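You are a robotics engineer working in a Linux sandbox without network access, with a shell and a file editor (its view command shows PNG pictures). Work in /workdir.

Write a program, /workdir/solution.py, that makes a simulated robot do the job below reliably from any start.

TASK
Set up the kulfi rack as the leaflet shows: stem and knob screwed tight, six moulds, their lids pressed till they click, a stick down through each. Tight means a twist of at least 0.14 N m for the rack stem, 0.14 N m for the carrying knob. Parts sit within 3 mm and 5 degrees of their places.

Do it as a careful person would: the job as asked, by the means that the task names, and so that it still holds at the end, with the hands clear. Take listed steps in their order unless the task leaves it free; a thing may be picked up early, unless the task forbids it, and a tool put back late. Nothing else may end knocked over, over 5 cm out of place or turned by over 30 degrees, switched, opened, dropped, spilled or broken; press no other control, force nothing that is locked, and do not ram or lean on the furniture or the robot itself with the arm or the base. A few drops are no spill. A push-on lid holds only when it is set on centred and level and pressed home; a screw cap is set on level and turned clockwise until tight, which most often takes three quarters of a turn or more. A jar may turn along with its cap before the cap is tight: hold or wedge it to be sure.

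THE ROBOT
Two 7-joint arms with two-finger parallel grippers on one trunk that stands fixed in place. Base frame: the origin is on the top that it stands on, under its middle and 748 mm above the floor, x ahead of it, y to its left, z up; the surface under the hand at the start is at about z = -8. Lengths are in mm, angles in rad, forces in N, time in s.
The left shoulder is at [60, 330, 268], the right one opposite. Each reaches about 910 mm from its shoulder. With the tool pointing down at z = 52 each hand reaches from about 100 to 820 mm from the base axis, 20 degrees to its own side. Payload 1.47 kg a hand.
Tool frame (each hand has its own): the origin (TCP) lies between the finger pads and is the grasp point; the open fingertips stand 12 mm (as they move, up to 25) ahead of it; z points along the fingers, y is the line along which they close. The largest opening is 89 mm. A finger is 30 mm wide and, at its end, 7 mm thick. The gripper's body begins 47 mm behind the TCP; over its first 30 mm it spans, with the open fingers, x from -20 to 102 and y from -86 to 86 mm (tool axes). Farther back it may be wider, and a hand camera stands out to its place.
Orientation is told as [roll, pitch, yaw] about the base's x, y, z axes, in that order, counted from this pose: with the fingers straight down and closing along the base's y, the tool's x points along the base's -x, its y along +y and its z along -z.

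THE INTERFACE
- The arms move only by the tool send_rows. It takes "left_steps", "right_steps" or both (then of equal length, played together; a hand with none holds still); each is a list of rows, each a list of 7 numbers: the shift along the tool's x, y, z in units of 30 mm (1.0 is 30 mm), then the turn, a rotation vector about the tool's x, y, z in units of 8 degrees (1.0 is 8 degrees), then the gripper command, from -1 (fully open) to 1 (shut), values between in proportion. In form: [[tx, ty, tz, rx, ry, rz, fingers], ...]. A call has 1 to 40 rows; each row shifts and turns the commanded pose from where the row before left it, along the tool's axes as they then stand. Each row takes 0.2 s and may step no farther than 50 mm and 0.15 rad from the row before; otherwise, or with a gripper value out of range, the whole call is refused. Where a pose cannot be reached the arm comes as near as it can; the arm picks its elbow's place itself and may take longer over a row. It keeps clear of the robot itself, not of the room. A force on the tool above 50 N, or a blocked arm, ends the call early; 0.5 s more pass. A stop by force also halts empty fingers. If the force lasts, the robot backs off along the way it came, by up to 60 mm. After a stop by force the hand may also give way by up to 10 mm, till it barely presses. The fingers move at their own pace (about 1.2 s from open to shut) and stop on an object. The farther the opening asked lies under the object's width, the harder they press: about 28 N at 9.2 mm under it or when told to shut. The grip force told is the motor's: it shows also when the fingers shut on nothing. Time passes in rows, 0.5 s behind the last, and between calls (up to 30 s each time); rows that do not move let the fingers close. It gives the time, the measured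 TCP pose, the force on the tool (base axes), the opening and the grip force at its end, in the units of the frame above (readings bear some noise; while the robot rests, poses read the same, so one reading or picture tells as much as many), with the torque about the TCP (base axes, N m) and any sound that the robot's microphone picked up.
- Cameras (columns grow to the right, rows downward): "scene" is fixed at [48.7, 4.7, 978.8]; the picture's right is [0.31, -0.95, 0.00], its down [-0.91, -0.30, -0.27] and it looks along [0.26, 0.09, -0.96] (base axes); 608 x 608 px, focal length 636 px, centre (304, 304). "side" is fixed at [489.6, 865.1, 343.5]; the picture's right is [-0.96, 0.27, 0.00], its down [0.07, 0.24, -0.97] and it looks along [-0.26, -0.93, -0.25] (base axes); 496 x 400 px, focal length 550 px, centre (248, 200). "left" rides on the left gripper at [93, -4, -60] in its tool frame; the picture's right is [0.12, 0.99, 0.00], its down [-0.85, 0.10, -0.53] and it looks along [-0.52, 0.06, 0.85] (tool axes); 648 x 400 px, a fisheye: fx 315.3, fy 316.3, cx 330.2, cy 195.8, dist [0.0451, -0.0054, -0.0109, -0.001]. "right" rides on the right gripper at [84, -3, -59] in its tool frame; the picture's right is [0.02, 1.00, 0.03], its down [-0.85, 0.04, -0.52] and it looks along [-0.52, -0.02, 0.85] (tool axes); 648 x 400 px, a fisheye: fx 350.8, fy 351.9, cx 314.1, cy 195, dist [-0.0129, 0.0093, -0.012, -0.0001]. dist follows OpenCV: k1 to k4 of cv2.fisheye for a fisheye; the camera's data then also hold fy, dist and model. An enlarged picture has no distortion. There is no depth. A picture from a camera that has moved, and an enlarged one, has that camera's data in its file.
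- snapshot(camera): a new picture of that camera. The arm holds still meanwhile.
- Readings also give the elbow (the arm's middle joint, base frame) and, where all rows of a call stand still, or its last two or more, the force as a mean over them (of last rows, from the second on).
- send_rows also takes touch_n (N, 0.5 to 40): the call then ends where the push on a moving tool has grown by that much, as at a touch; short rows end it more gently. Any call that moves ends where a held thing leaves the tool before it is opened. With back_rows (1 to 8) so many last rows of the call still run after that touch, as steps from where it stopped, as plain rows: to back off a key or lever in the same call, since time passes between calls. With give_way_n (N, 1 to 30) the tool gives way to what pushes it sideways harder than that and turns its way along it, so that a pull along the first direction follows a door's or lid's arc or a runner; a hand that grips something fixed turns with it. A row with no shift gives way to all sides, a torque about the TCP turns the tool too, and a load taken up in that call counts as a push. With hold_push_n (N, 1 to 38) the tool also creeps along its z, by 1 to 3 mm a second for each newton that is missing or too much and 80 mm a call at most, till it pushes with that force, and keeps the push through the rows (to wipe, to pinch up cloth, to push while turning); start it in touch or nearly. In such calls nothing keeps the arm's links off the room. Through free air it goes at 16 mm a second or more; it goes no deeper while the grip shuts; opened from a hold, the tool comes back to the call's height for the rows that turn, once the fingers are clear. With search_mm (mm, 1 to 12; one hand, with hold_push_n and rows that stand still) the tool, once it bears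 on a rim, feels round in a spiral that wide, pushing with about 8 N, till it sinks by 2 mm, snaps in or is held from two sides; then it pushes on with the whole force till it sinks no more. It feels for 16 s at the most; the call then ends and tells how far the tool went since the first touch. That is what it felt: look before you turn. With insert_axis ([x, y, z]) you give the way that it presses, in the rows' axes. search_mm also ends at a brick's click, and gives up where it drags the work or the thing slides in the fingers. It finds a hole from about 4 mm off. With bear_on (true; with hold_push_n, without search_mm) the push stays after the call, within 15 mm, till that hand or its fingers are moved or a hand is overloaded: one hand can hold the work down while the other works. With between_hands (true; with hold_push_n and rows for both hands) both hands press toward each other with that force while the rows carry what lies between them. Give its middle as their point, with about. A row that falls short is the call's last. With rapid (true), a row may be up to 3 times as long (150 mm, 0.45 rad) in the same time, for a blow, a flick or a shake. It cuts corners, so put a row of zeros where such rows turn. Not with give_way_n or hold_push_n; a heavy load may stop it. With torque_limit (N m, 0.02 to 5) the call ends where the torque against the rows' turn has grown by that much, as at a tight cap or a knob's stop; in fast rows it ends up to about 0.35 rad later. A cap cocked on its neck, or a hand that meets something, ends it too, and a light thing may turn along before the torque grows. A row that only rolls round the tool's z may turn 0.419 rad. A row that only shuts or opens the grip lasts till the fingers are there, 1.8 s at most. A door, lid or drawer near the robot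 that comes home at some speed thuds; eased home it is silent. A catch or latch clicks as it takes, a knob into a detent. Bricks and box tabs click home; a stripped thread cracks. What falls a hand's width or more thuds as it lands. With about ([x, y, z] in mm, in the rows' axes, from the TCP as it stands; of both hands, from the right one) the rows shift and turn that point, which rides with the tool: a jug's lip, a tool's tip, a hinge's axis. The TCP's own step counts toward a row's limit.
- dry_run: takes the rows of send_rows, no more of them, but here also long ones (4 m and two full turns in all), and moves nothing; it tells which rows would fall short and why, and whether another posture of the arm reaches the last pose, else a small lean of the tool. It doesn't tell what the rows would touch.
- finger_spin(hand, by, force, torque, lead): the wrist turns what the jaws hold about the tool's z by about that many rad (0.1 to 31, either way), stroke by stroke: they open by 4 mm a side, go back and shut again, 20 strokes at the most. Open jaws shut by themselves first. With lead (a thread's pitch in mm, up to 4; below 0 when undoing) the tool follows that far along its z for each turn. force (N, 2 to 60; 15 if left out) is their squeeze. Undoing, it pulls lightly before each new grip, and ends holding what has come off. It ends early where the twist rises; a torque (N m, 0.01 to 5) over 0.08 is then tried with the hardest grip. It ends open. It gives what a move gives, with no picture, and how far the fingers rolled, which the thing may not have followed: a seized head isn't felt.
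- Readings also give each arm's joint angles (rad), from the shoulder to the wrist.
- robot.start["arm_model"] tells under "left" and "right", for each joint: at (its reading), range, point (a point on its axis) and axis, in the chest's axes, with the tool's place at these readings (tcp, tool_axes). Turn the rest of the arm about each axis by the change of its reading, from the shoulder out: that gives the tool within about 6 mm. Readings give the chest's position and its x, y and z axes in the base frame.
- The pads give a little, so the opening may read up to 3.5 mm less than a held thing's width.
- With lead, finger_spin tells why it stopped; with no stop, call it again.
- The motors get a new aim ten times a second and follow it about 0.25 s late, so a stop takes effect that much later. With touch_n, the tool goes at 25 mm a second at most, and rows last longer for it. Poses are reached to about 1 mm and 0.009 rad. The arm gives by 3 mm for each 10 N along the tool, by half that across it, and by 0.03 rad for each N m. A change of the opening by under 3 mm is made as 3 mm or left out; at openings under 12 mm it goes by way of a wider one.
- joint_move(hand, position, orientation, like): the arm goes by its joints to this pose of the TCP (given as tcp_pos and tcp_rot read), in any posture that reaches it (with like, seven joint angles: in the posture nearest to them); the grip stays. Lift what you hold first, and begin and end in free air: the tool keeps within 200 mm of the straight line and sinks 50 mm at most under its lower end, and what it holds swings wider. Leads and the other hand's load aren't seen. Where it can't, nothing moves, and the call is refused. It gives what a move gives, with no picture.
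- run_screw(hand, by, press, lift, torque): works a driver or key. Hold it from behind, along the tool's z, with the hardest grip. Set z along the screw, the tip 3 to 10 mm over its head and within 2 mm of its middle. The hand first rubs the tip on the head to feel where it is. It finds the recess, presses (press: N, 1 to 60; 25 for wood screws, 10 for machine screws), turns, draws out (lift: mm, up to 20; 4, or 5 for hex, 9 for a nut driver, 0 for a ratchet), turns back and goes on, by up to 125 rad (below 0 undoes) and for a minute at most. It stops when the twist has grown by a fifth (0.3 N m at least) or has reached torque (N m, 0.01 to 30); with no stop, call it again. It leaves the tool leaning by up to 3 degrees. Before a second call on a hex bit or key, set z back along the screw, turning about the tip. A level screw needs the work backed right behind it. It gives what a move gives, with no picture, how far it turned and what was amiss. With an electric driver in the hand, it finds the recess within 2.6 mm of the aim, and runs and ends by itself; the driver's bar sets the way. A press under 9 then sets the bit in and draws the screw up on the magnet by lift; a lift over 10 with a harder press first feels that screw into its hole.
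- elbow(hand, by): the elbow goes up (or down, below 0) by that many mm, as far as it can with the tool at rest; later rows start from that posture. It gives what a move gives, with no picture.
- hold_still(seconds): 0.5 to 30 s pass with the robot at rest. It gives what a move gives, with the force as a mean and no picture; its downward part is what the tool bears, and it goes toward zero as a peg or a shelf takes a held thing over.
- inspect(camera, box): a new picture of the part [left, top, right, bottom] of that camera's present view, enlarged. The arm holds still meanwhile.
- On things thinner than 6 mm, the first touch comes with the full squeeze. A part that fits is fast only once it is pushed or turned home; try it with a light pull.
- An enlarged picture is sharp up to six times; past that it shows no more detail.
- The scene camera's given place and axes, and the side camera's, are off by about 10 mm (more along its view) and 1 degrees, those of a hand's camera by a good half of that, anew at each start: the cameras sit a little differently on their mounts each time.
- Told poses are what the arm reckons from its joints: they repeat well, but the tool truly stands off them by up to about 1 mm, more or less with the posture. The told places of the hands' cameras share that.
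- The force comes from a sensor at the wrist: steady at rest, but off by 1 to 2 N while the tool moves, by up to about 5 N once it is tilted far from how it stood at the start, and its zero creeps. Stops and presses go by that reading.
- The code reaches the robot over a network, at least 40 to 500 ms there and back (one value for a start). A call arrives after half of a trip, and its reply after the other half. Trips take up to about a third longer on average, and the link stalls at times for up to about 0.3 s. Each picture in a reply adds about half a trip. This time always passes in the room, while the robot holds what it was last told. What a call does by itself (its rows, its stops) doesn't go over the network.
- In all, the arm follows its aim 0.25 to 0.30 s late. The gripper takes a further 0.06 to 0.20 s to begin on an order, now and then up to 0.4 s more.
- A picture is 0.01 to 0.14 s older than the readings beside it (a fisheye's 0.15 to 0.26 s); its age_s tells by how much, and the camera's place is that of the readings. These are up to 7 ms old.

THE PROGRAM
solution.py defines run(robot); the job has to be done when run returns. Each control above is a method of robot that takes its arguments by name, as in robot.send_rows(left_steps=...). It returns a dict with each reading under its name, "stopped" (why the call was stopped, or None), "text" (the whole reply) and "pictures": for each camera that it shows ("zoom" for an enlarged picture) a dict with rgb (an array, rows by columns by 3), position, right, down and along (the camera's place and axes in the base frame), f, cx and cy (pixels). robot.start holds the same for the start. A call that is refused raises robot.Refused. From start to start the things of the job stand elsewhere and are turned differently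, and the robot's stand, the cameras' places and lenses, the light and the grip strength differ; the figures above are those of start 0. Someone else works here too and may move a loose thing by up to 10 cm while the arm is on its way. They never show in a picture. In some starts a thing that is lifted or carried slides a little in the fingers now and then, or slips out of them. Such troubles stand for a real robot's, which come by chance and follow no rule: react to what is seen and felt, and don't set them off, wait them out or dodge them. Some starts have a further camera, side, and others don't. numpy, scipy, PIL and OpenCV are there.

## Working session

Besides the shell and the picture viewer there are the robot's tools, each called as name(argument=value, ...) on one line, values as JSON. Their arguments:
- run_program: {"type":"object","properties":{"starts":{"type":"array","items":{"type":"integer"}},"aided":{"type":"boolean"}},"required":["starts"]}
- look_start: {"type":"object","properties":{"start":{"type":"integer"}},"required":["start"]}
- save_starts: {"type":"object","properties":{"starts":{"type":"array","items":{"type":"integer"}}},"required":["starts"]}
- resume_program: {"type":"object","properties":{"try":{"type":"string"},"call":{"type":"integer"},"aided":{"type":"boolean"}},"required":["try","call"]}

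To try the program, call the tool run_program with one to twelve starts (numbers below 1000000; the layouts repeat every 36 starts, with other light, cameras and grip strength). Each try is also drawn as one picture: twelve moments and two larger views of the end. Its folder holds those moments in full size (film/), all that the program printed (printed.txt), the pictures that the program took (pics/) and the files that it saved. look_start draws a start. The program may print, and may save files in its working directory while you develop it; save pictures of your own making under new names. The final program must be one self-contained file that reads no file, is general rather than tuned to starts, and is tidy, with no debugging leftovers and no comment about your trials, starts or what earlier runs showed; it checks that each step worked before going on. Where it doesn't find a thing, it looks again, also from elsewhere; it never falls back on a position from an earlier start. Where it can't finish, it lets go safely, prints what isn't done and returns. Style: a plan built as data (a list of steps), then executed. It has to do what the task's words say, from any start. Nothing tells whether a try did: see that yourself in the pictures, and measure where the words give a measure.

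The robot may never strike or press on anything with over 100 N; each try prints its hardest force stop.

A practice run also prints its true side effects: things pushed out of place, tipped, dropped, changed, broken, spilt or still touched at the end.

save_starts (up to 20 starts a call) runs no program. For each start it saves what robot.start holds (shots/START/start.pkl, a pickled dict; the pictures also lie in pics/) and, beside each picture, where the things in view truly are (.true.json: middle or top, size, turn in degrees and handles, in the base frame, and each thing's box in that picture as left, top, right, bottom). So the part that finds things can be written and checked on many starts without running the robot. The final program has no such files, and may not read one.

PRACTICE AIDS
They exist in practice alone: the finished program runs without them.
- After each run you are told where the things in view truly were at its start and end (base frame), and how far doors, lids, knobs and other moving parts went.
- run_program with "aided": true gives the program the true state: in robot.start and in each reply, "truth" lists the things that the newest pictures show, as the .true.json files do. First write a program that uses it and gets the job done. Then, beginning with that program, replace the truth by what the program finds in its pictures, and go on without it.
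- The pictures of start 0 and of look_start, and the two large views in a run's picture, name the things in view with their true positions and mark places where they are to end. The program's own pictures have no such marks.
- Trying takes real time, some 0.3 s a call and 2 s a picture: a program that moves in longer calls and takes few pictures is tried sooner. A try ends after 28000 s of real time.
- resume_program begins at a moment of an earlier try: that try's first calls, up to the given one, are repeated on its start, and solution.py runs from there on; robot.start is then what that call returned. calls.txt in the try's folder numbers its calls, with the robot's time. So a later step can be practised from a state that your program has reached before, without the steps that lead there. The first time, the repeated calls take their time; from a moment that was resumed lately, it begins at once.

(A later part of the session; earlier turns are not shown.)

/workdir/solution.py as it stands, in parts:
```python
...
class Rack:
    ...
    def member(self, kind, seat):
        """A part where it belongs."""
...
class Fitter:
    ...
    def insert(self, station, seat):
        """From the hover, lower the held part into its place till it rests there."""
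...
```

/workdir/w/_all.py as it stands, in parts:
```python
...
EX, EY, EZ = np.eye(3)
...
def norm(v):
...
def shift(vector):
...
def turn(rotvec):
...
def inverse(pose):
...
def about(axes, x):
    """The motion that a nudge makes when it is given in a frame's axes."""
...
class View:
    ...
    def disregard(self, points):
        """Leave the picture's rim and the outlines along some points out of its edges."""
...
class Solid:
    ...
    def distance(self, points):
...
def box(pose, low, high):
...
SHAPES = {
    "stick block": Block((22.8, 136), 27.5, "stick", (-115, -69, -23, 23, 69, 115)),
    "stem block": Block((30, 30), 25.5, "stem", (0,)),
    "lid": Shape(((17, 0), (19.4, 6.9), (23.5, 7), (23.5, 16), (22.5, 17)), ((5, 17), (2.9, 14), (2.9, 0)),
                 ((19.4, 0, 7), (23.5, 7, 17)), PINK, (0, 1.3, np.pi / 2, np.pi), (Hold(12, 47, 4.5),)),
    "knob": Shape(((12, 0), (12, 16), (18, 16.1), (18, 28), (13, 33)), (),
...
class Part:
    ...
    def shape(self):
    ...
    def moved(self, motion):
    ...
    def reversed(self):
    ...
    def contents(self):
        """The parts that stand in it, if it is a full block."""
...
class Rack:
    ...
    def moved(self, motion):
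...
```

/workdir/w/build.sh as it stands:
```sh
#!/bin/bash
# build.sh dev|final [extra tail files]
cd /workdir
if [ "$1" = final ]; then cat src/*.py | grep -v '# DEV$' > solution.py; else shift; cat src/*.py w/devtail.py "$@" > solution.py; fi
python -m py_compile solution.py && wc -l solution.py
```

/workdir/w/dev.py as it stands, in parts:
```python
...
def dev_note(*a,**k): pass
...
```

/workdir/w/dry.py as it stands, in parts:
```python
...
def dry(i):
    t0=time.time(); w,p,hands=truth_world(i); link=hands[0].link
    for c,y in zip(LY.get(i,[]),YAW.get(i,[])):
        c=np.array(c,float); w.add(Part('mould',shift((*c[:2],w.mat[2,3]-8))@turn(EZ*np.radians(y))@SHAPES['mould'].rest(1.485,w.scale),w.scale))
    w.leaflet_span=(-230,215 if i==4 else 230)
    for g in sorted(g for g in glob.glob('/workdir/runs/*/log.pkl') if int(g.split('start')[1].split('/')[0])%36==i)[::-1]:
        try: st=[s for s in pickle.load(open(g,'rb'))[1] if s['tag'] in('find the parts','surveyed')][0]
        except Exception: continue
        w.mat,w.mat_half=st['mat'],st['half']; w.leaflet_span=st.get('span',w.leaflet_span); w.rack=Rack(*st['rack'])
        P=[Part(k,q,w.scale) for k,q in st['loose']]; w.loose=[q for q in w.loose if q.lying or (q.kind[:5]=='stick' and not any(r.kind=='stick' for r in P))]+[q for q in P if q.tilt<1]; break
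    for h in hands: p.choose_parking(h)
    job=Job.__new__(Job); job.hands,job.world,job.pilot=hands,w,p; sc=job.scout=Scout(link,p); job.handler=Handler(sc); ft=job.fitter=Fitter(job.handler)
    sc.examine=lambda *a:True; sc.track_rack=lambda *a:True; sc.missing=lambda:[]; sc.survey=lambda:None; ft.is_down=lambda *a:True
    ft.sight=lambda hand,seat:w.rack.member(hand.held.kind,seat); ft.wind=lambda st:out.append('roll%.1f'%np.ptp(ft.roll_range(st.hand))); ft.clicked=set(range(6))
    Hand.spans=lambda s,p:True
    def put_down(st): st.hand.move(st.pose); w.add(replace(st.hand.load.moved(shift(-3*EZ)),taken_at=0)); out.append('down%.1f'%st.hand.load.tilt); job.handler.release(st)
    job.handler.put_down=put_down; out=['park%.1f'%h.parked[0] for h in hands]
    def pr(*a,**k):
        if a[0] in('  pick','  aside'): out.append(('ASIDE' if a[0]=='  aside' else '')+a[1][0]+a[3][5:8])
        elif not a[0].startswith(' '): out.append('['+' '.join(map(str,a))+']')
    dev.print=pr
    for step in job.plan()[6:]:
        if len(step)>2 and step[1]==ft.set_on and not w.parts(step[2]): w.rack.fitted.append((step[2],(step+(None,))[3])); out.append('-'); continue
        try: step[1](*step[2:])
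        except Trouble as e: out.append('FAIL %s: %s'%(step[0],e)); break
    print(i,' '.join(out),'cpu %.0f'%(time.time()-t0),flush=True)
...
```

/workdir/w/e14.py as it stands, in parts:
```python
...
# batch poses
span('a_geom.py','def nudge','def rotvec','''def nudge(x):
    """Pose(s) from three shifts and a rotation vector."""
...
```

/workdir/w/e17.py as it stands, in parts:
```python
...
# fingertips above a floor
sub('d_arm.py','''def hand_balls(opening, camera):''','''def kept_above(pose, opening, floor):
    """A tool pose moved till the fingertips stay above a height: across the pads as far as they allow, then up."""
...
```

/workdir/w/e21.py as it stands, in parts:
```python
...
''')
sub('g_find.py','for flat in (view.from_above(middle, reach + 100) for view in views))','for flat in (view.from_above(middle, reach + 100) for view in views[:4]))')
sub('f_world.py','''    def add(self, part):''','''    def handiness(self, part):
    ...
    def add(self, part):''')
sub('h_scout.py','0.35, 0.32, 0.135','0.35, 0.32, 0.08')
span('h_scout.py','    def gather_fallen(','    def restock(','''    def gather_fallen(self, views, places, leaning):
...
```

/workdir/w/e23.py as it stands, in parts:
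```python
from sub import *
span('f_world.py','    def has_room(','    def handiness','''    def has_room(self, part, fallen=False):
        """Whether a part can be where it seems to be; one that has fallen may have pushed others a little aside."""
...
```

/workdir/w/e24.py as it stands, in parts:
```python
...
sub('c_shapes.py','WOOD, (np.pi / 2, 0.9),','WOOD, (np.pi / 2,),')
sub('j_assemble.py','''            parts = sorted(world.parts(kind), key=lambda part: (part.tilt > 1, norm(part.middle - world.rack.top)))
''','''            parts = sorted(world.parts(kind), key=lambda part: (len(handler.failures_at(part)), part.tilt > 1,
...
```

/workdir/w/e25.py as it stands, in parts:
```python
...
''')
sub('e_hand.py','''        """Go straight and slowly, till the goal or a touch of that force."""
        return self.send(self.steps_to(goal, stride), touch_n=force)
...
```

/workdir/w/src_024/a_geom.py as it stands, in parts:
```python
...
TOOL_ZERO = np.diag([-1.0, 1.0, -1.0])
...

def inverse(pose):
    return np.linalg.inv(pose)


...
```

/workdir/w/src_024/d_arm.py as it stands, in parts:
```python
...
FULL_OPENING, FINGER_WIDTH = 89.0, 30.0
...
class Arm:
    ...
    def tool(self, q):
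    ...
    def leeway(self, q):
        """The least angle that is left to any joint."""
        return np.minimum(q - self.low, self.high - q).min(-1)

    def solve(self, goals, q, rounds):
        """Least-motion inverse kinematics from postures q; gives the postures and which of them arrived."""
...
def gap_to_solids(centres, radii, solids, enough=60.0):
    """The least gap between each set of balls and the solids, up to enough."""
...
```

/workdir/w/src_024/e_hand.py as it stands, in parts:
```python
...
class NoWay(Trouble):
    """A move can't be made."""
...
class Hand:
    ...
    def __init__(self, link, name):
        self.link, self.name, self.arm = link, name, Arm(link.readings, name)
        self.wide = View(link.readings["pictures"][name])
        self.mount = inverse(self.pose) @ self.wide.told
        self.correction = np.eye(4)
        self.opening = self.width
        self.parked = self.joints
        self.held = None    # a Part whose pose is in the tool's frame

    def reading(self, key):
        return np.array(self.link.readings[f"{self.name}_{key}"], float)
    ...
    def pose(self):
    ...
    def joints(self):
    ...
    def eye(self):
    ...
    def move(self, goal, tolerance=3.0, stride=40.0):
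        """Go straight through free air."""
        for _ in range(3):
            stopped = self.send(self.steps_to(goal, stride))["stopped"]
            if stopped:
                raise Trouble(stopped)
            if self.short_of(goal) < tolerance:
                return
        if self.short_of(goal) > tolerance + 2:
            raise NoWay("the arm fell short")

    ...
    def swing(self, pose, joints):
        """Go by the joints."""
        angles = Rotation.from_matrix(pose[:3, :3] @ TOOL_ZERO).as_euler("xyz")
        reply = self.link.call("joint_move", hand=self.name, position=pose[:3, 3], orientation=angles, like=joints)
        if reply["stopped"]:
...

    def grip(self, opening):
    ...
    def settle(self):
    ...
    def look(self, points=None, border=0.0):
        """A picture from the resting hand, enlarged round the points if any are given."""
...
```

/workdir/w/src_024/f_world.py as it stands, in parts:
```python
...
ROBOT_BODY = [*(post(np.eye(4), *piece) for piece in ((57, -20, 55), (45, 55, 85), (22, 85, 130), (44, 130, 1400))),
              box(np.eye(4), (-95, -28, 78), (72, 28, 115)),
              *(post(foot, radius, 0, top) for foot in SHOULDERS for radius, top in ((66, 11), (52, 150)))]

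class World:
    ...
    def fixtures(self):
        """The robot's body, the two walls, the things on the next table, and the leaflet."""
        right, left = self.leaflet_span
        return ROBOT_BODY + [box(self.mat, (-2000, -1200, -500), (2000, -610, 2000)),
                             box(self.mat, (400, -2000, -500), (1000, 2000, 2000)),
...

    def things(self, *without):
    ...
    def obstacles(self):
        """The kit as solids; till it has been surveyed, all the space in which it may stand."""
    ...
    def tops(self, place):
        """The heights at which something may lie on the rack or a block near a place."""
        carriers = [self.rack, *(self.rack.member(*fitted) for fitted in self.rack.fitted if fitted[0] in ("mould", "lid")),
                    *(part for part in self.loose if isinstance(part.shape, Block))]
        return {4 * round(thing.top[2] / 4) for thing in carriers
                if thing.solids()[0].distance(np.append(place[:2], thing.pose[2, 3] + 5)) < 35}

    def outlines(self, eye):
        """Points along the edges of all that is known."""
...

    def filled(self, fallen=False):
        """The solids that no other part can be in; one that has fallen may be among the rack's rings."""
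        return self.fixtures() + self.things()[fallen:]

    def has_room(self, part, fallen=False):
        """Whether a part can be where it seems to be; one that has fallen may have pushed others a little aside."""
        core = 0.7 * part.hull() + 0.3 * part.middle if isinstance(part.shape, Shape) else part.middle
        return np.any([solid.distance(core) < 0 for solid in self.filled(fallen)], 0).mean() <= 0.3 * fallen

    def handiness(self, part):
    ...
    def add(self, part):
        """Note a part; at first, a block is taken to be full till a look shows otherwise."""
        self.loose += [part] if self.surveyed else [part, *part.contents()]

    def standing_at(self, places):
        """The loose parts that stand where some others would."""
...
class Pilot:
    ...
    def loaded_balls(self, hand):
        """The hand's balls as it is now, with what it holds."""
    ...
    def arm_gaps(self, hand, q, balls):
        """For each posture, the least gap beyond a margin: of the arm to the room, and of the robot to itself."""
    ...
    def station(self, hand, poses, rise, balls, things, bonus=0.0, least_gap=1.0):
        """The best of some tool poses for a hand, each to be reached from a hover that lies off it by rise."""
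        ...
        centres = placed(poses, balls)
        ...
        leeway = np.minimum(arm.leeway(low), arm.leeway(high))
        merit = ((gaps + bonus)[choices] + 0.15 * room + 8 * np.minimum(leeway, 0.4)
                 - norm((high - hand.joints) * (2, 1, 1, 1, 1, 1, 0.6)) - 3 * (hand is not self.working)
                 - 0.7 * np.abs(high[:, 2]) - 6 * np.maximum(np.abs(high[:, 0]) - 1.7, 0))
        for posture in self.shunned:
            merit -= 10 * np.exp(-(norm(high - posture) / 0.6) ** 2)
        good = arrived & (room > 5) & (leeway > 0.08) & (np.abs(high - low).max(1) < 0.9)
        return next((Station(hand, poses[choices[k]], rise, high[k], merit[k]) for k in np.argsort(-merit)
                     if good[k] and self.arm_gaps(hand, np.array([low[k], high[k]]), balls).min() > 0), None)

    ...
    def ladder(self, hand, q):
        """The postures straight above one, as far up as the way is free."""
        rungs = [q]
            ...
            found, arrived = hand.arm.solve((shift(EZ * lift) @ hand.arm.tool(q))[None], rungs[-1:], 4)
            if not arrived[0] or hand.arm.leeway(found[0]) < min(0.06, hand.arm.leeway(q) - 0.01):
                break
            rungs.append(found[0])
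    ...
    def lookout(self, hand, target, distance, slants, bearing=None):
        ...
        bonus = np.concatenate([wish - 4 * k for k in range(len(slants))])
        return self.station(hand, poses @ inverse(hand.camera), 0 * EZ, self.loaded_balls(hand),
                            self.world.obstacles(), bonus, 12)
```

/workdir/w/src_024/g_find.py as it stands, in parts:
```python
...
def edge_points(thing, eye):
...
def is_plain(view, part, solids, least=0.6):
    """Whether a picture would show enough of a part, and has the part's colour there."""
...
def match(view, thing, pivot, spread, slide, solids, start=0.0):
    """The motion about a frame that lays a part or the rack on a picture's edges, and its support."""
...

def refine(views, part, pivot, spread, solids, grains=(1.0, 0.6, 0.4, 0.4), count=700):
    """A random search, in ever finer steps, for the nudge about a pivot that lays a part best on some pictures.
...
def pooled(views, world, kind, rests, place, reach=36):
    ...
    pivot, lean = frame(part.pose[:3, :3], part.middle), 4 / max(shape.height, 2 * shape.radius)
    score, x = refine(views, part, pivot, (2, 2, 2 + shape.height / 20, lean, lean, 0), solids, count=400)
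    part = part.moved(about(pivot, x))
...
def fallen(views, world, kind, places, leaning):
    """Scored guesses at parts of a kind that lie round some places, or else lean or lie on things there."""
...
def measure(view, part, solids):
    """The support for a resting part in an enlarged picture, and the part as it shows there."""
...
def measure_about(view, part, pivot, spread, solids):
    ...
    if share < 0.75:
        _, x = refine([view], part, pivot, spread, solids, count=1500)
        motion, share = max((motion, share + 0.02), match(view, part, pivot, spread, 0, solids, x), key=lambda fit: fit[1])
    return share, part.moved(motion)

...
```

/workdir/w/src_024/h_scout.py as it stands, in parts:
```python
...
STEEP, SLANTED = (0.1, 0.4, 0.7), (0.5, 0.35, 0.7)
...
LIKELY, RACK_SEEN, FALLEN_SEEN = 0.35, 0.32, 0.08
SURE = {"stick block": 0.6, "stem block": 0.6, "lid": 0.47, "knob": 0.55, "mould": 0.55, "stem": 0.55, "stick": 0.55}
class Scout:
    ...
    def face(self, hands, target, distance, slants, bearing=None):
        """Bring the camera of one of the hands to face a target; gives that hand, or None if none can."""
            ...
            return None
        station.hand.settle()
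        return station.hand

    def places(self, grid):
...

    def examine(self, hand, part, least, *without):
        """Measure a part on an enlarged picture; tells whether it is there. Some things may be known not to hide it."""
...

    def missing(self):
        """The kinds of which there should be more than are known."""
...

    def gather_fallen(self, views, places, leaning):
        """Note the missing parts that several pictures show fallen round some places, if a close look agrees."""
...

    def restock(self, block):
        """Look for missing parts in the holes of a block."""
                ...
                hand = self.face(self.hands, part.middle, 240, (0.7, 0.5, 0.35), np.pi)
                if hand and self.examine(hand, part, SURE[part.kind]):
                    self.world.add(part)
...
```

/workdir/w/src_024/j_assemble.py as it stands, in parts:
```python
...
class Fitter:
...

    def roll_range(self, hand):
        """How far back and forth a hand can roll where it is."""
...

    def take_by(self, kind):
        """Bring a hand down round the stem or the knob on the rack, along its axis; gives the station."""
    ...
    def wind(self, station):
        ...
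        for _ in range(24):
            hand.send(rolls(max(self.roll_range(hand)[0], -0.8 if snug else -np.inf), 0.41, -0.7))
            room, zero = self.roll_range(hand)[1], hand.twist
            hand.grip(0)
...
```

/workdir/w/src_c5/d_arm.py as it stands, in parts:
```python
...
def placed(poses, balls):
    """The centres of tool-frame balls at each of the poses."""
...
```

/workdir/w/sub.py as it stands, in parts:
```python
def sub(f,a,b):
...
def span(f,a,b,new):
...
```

View /workdir/w/o.png

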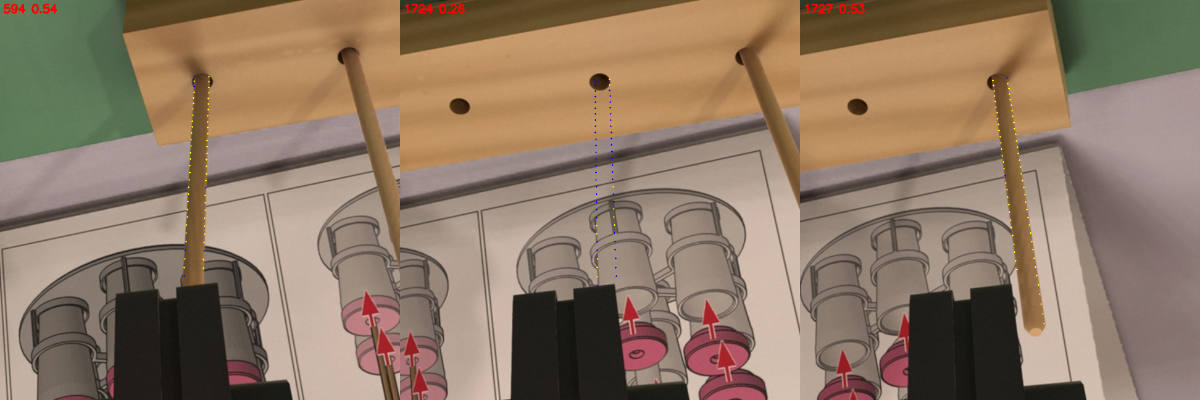

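```bash
cd /workdir/w && cat > e26.py <<'E'
from sub import *
sub('d_arm.py','''        """The least angle that is left to any joint."""
        return np.minimum(q - self.low, self.high - q).min(-1)
''','''        """The least angle that is left to any joint; an arm that reaches high up won't lean far back."""
        lean = np.where(self.tool(q)[..., 2, 3] > 380, q[..., 1] + 0.8, np.inf)
        return np.minimum(lean, np.minimum(q - self.low, self.high - q).min(-1))
''')
sub('e_hand.py','''        self.held = None    # a Part whose pose is in the tool's frame
''','''        self.held = None    # a Part whose pose is in the tool's frame
        self.balked = []    # postures in which the arm fell short
''')
sub('e_hand.py','''            raise NoWay("the arm fell short")''','''            self.balked.append(self.joints)
            raise NoWay("the arm fell short")''')
sub('f_world.py','''              box(np.eye(4), (-95, -28, 78), (72, 28, 115)),
''','''              box(np.eye(4), (-95, -28, 78), (72, 28, 115)), box(np.eye(4), (-400, -100, -20), (-30, 100, 1400)),
''')
sub('f_world.py','(2000, -610, 2000)','(2000, -580, 2000)')
sub('f_world.py','''    def filled(self, fallen=False):
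        """The solids that no other part can be in; one that has fallen may be among the rack's rings."""
        return self.fixtures() + self.things()[fallen:]
''','''    def filled(self, *without, fallen=False):
        """The solids that no other part can be in; one that has fallen may be among the rack's rings."""
        return self.fixtures() + self.things(*without)[fallen:]
''')
sub('f_world.py','''        return np.any([solid.distance(core) < 0 for solid in self.filled(fallen)], 0).mean() <= 0.3 * fallen
''','''        solids = self.filled(*self.standing_at(part.contents()), fallen=fallen)
        return np.any([solid.distance(core) < 0 for solid in solids], 0).mean() <= 0.3 * fallen
''')
sub('f_world.py','''        self.loose += [part] if self.surveyed else [part, *part.contents()]
''','''        contents = [] if self.surveyed else part.contents()
        self.loose = [other for other in self.loose if other not in self.standing_at(contents)] + [part, *contents]
''')
sub('f_world.py','''        merit = ((gaps + bonus)[choices] + 0.15 * room + 8 * np.minimum(leeway, 0.4)
''','''        sway = np.abs(high - low).max(1)
        merit = ((gaps + bonus)[choices] + 0.15 * room + 8 * np.minimum(leeway, 0.4) - 10 * np.maximum(sway - 0.45, 0)
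''')
sub('f_world.py','''        for posture in self.shunned:
            merit -= 10 * np.exp(-(norm(high - posture) / 0.6) ** 2)
        good = arrived & (room > 5) & (leeway > 0.08) & (np.abs(high - low).max(1) < 0.9)
''','''        for posture in self.shunned + hand.balked:
            merit -= 10 * np.exp(-(norm((high - posture) * (1, 1, 1, 1, 1, 1, 0.6)) / 0.6) ** 2)
        good = arrived & (room > 5) & (leeway > 0.08) & (sway < 0.9)
''')
sub('f_world.py','''        """The postures straight above one, as far up as the way is free."""''','''        """The postures straight above one, as far up as the way is free and the arm doesn't sway."""''')
sub('f_world.py','''            if not arrived[0] or hand.arm.leeway(found[0]) < min(0.06, hand.arm.leeway(q) - 0.01):
''','''            if (not arrived[0] or hand.arm.leeway(found[0]) < min(0.06, hand.arm.leeway(q) - 0.01)
                    or np.abs(found[0] - rungs[-1]).max() > 0.17):
''')
span('j_assemble.py','    def roll_range(','    def take_by(','''    def roll_room(self, hand, way):
        """How far a hand can roll where it is: clockwise for a way of 1, back for -1. The whole arm joins in."""
        arm, q, balls = hand.arm, hand.joints[None], hand.balls(hand.width)
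        angles = np.arange(0, arm.high[6] - 0.25 - way * arm.side * q[0, 6], 0.1)[1:]
        for angle in angles:
            q = np.vstack([q, arm.solve((arm.tool(q[0]) @ turn(EZ * way * angle))[None], q[-1:], 2)[0]])
        solids = self.world.fixtures() + self.world.things(self.world.rack)
        spare = np.minimum.reduce([gap_to_solids(placed(arm.tool(q), balls), balls[:, 3], solids) - 10,
                                   self.pilot.arm_gaps(hand, q, balls) - 5])
        return way * 0.1 * np.cumprod(spare[1:] > min(0, spare[0] - 2)).sum()

''')
sub('j_assemble.py','max(self.roll_range(hand)[0], -0.8','max(self.roll_room(hand, -1), -0.8')
sub('j_assemble.py','self.roll_range(hand)[1], hand.twist','self.roll_room(hand, 1), hand.twist')
span('h_scout.py','    def examine(','    def missing(','''    def verify(self, view, part, least, *without):
        """Measure a part on an enlarged picture; tells whether it is there. Some things are known not to hide it."""
        solids = self.world.things(part, *without)
        share, seen = measure(view, part, solids + self.world.fixtures())
        there = share > least and is_plain(view, seen, solids, 0.1)
        dev_note("examine", part=(part.kind, part.pose), seen=seen.pose, share=share)  # DEV
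        print("   examine", part.kind, seen.middle, "tilt %.1f" % np.degrees(seen.tilt), "moved", seen.top - part.top, "share %.2f" % share, there)  # DEV
        if there:
            part.pose = seen.pose
        return there

    def examine(self, hand, part, least, *without):
        return self.verify(hand.look(edge_points(part, hand.eye), 10), part, least, *without)

''')
span('h_scout.py','    def gather_fallen(','    def restock(','''    def confirm(self, guess, least):
        """A fallen part if a close look shows it. It may lie beside the guess, as a highlight can pass for its side."""
        hand, pivot = self.face(self.hands, guess.middle, 260, STEEP), shift(guess.middle)
        if hand is None:
            return None
        view = hand.look(edge_points(guess, hand.eye), 20)
        if self.verify(view, replace(guess), least):
            return guess
        _, x = refine([view], guess, pivot, (9, 9, 1, 0.02, 0.02, 0.08), self.world.filled(fallen=True), 2500,
                      (1.5, 1.0, 0.6, 0.4, 0.4))
        part = guess.moved(about(pivot, x))
        return part if self.verify(view, part, SURE[part.kind] + 0.05) and self.world.has_room(part, True) else None

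    def gather_fallen(self, views, places, leaning):
        """Note the missing parts that several pictures show fallen round some places."""
        world = self.world
        for kind in (kind for kind in self.missing() if isinstance(SHAPES[kind], Shape)):
            for view in views:
                view.disregard(world.outlines(view.eye))
            for score, part in fallen(views, world, kind, places, leaning)[:8]:
                if score > 0.06: print("   fallen", kind, leaning, part.middle, part.pose[:3, 2], "score %.2f" % score, world.has_room(part, True))  # DEV
                if score > FALLEN_SEEN and kind in self.missing() and world.has_room(part, fallen=True):
                    part = self.confirm(part, SURE[kind] - (score > 2 * FALLEN_SEEN) * 0.15)
                    if part:
                        world.add(max(part, part.reversed(), key=world.handiness) if part.shape.reversible else part)

''')
sub('h_scout.py','''                if hand and self.examine(hand, part, SURE[part.kind]):''','''                if hand and self.examine(hand, part, SURE[part.kind] - 0.12):''')
sub('h_scout.py','''        station.hand.settle()
        return station.hand
''','''        if not station.hand.held:
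            station.hand.grip(FULL_OPENING)
        station.hand.settle()
        return station.hand
''')
sub('f_world.py','''        return self.station(hand, poses @ inverse(hand.camera), 0 * EZ, self.loaded_balls(hand),
                            self.world.obstacles(), bonus, 12)''','''        balls = self.loaded_balls(hand) if hand.held else hand.balls(hand.width, FULL_OPENING)
        return self.station(hand, poses @ inverse(hand.camera), 0 * EZ, balls, self.world.obstacles(), bonus, 12)''')
sub('g_find.py','solids, grains=(1.0, 0.6, 0.4, 0.4), count=700):','solids, count, grains=(1.0, 0.6, 0.4, 0.4)):')
sub('g_find.py','solids, count=400)','solids, 400)')
sub('g_find.py','solids, count=1500)','solids, 1500)')
E
python e26.py && ./build.sh dev && sed -i "s/np.ptp(ft.roll_range(st.hand))/(ft.roll_room(st.hand,1)-ft.roll_room(st.hand,-1))/" dry.py && grep -n "filled(" ../src/*.py
(OMP_NUM_THREADS=1 timeout 560 python dry.py 18 27 24 6 33 > d1.txt 2>&1 &  OMP_NUM_THREADS=1 timeout 560 python dry.py 26 15 8 22 28 > d2.txt 2>&1; wait); cat d1.txt d2.txt
```

```text
2321 solution.py
../src/f_world.py:110:    def filled(self, *without, fallen=False):
../src/f_world.py:117:        solids = self.filled(*self.standing_at(part.contents()), fallen=fallen)
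../src/f_world.py:122:        return min(60, *(solid.distance(part.top) for solid in self.filled())) + part.top @ (-0.1, 0, 0.5)
../src/g_find.py:143:    shape, solids = SHAPES[kind], world.filled(fallen=True)
../src/g_find.py:167:        if not leaning or min(solid.distance(tile + 10 * EZ) for solid in world.filled()) < 30 + shape.height / 4:
../src/h_scout.py:147:        _, x = refine([view], guess, pivot, (9, 9, 1, 0.02, 0.02, 0.08), self.world.filled(fallen=True), 2500,
/workdir/w/_all.py:1187: UserWarning: Gimbal lock detected. Setting third angle to zero since it is not possible to uniquely determine all angles.
  self.swing(hand, shift(EZ * down) @ pose, route[-1])
/workdir/w/_all.py:740: UserWarning: Gimbal lock detected. Setting third angle to zero since it is not possible to uniquely determine all angles.
  reply = getattr(self.robot, control)(**plain)
18 park1.8 park1.8 r0.0 roll5.5 r0.0 roll5.5 r0.2 r0.2 r0.2 l0.2 l0.2 ASIDEr1.5 down0.0 r0.2 r0.2 r0.2 r0.2 r0.2 l0.2 l0.2 l0.0 l0.2 l0.1 l0.2 l0.0 l0.0 cpu 57
27 park1.8 park1.8 l0.2 roll5.5 l0.2 roll5.5 l0.2 r0.2 r0.2 r0.2 l0.2 r0.4 r0.2 r0.2 r0.2 r0.2 r0.2 l0.2 l0.2 l0.1 l0.1 l0.1 l0.1 l0.1 cpu 65
24 park1.8 park1.8 r0.0 roll5.5 r0.2 roll5.5 r0.2 r0.2 r0.2 r0.2 r0.2 l0.2 l0.2 l0.2 l0.2 l0.2 l0.2 l0.2 l0.2 l0.1 l0.1 l0.1 l0.0 l0.0 cpu 58
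6 park1.8 park1.8 r0.0 roll5.5 r0.0 roll5.5 r0.2 r0.2 r0.2 r0.2 r0.2 l0.2 l0.2 l0.2 l0.2 l0.2 l0.2 l0.2 l0.0 l0.1 l0.1 l0.0 l0.0 l0.0 cpu 56
33 park1.8 park1.8 r0.0 roll3.9 r0.0 roll5.6 r0.2 r0.2 r0.2 l0.2 l0.2 l0.2 l0.2 r0.2 r0.2 r0.2 r0.2 l0.2 l0.2 l0.2 l0.1 l0.1 l0.0 l0.0 cpu 52
26 park1.8 park1.8 r0.0 roll5.5 r0.0 roll5.5 r0.2 r0.2 r0.2 l0.2 ASIDEr1.8 down1.5 l0.2 ASIDEl2.1 down1.5 r0.4 r0.2 r0.2 r0.2 r0.2 r0.2 l0.2 l0.0 l0.1 l0.1 l0.0 l0.0 l0.0 cpu 128
15 park1.8 park1.8 r0.0 roll5.5 r0.1 roll5.5 ASIDEr0.2 down0.0 ASIDEr0.2 down0.0 r0.2 r0.2 r0.2 r0.2 r0.2 r0.2 r0.2 r0.2 r0.2 r0.2 r0.2 r0.2 r0.2 r0.0 r0.0 r0.1 r0.1 r0.2 cpu 61
8 park1.8 park1.8 r0.2 roll5.5 r0.2 roll5.5 r0.2 r0.2 r0.2 r0.2 r0.2 l0.2 l0.1 l0.1 l0.1 l0.1 l0.1 l0.1 l0.1 l0.1 l0.1 l0.1 l0.0 l0.0 cpu 58
22 park1.8 park1.8 r0.2 roll5.5 r0.0 roll5.5 r0.2 r0.2 r0.2 r0.2 r0.2 l0.2 l0.2 l0.2 l0.2 l0.2 l0.2 l0.2 l0.0 l0.2 l0.1 l0.0 l0.0 l0.0 cpu 50
28 park1.8 park1.8 r0.0 roll5.5 r0.1 roll5.5 r0.2 r0.2 r0.2 r0.2 r0.2 l0.2 l0.2 l0.2 l0.2 l0.2 l0.2 l0.2 l0.1 l0.1 l0.1 l0.1 l0.2 l0.2 cpu 55
```

```bash
cd /workdir/w && cat > e27.py <<'E'
from sub import *
sub('a_geom.py','''def inverse(pose):''','''def roll_pitch_yaw(axes):
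    yaw = np.arctan2(axes[1, 0], axes[0, 0])
    rest = turn(-EZ * yaw)[:3, :3] @ axes
    return np.arctan2(-rest[1, 2], rest[1, 1]), np.arctan2(-rest[2, 0], rest[0, 0]), yaw


def inverse(pose):''')
sub('e_hand.py','Rotation.from_matrix(pose[:3, :3] @ TOOL_ZERO).as_euler("xyz")','roll_pitch_yaw(pose[:3, :3] @ TOOL_ZERO)')
sub('f_world.py','''        carriers = [self.rack, *(self.rack.member(*fitted) for fitted in self.rack.fitted if fitted[0] in ("mould", "lid")),
                    *(part for part in self.loose if isinstance(part.shape, Block))]
''','''        carriers = [self.rack, *(part for part in self.loose if isinstance(part.shape, Block)),
                    *(self.rack.member(kind, seat) for kind, seat in self.rack.fitted if kind in ("mould", "lid"))]
''')
sub('g_find.py','''        motion, share = max((motion, share + 0.02), match(view, part, pivot, spread, 0, solids, x), key=lambda fit: fit[1])
''','''        second = match(view, part, pivot, spread, 0, solids, x)
        motion, share = max((motion, share + 0.02), second, key=lambda fit: fit[1])
''')
E
python e27.py && ./build.sh final && awk 'length>120' ../solution.py; ./build.sh dev; python - <<'E'
import sys; sys.path.insert(0,'/workdir/w')
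from dev import *
R=list(Rotation.random(200).as_matrix())+[Rotation.from_euler('xyz',(0.3,s*np.pi/2,1)).as_matrix() for s in(1,-1)]
print(max(np.abs(Rotation.from_euler('xyz',roll_pitch_yaw(r)).as_matrix()-r).max() for r in R))
E
cp -r ../src src_025
(OMP_NUM_THREADS=1 timeout 560 python dry.py 9 10 11 12 14 16 19 > d1.txt 2>&1 &  OMP_NUM_THREADS=1 timeout 560 python dry.py 21 23 25 7 4 30 32 > d2.txt 2>&1; wait); cat d1.txt d2.txt
```

```text
2253 solution.py
2328 solution.py
6.661338147750939e-16
9 park1.8 park1.8 r0.0 roll5.5 r0.1 roll5.5 r0.2 r0.2 r0.2 r0.2 r0.2 r0.2 r0.2 r0.2 r0.2 l0.2 l0.2 l0.2 l0.0 l0.0 l0.0 l0.0 l0.0 l0.1 cpu 55
10 park1.8 park1.8 r0.2 roll5.5 r0.2 roll5.5 r0.2 r0.2 l0.2 l0.2 l0.2 l0.2 l0.2 l0.2 l0.2 l0.2 r0.2 r0.2 r0.0 r0.1 r0.2 r0.1 r0.2 r0.2 cpu 56
11 park1.8 park1.8 l0.1 roll5.5 l0.0 roll5.5 l0.2 l0.2 l0.1 r0.2 r0.2 r0.2 r0.2 r0.2 l0.2 l0.2 l0.2 l0.2 l0.0 l0.1 l0.1 l0.0 l0.0 l0.0 cpu 50
12 park1.8 park1.8 r0.2 roll5.5 r0.2 roll5.5 r0.2 l0.2 l0.1 l0.1 l0.2 l0.2 l0.1 r0.1 ASIDEl0.5 down0.0 l0.1 ASIDEr0.2 down0.0 l0.0 r0.1 ASIDEr1.0 down0.0 r0.1 r0.1 r0.2 r0.2 r0.2 r0.2 r0.2 cpu 95
14 park1.8 park1.8 l0.2 roll5.5 l0.2 roll5.5 l0.2 l0.2 l0.2 l0.2 l0.2 r0.4 l0.1 l0.1 l0.1 l0.1 l0.1 r0.1 r0.0 r0.0 r0.2 r0.1 r0.0 r0.0 cpu 64
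16 park1.8 park1.8 r0.1 roll5.5 r0.2 roll5.6 r0.2 r0.2 r0.2 r0.2 r0.2 r0.4 l0.1 l0.1 l0.0 l0.1 l0.1 l0.1 l0.0 l0.1 l0.1 l0.0 l0.0 l0.0 cpu 52
19 park1.8 park1.8 r0.1 roll5.5 r0.0 roll5.5 r0.2 r0.2 r0.2 r0.2 r0.2 r0.2 r0.2 r0.2 r0.2 r0.2 r0.2 r0.2 r0.0 r0.0 r0.2 r0.1 r0.0 r0.0 cpu 41
21 park1.8 park1.8 r0.2 roll5.5 r0.0 roll5.5 r0.2 r0.2 r0.2 l0.2 l0.2 r0.2 r0.2 r0.2 l0.2 l0.2 l0.2 l0.2 l0.0 l0.1 l0.2 l0.2 l0.2 l0.2 cpu 71
23 park1.8 park1.8 l0.2 roll5.5 l0.1 roll5.5 l0.2 l0.2 l0.2 r0.2 r0.2 r0.2 r0.1 r0.1 l0.1 l0.1 r0.1 ASIDEl0.4 down0.0 l0.1 l0.0 l0.0 l0.0 l0.0 l0.0 l0.0 cpu 68
25 park1.8 park1.8 l0.2 roll5.5 l0.2 roll5.5 l0.2 l0.2 l0.2 l0.2 r0.2 r0.2 r0.1 l0.1 l0.1 l0.1 l0.1 r0.1 r0.0 r0.0 r0.0 r0.1 r0.0 r0.2 cpu 55
7 park1.8 park1.8 l0.2 roll5.5 l0.1 roll5.5 l0.2 l0.2 l0.2 l0.2 r0.2 ASIDEr1.8 down1.5 r1.0 l0.2 l0.2 l0.2 l0.2 r0.2 ASIDEr0.5 down0.0 r0.2 r0.0 r0.1 r0.2 r0.1 r0.2 r0.2 cpu 106
4 park1.8 park1.8 r0.0 roll5.6 r0.1 roll5.5 r0.2 r0.2 r0.2 r0.2 r0.2 ASIDEl1.5 down1.5 r1.0 r0.1 r0.1 l0.1 l0.1 l0.1 l0.1 l0.0 l0.2 l0.1 l0.0 l0.0 l0.0 cpu 88
30 park1.8 park1.8 l0.2 roll5.6 l0.2 roll5.5 l0.2 l0.2 l0.2 l0.2 l0.2 ASIDEr1.8 down1.5 r0.2 r0.2 l0.2 l0.2 l0.2 l0.2 l0.2 l0.2 l0.2 l0.0 l0.0 l0.0 l0.0 cpu 66
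32 park1.8 park1.8 l0.1 roll5.5 l0.2 roll5.5 l0.2 r0.2 r0.2 r0.2 r0.2 r0.2 r0.2 r0.2 r0.2 l0.2 l0.2 l0.2 l0.0 l0.0 l0.1 l0.1 l0.0 l0.0 cpu 44
```

```bash
cd /workdir && w/build.sh dev && diff -r src w/src_025 && echo same && ls runs | tail -3
```

```text
2328 solution.py
same
024_start95
024_start98
024_start99
```

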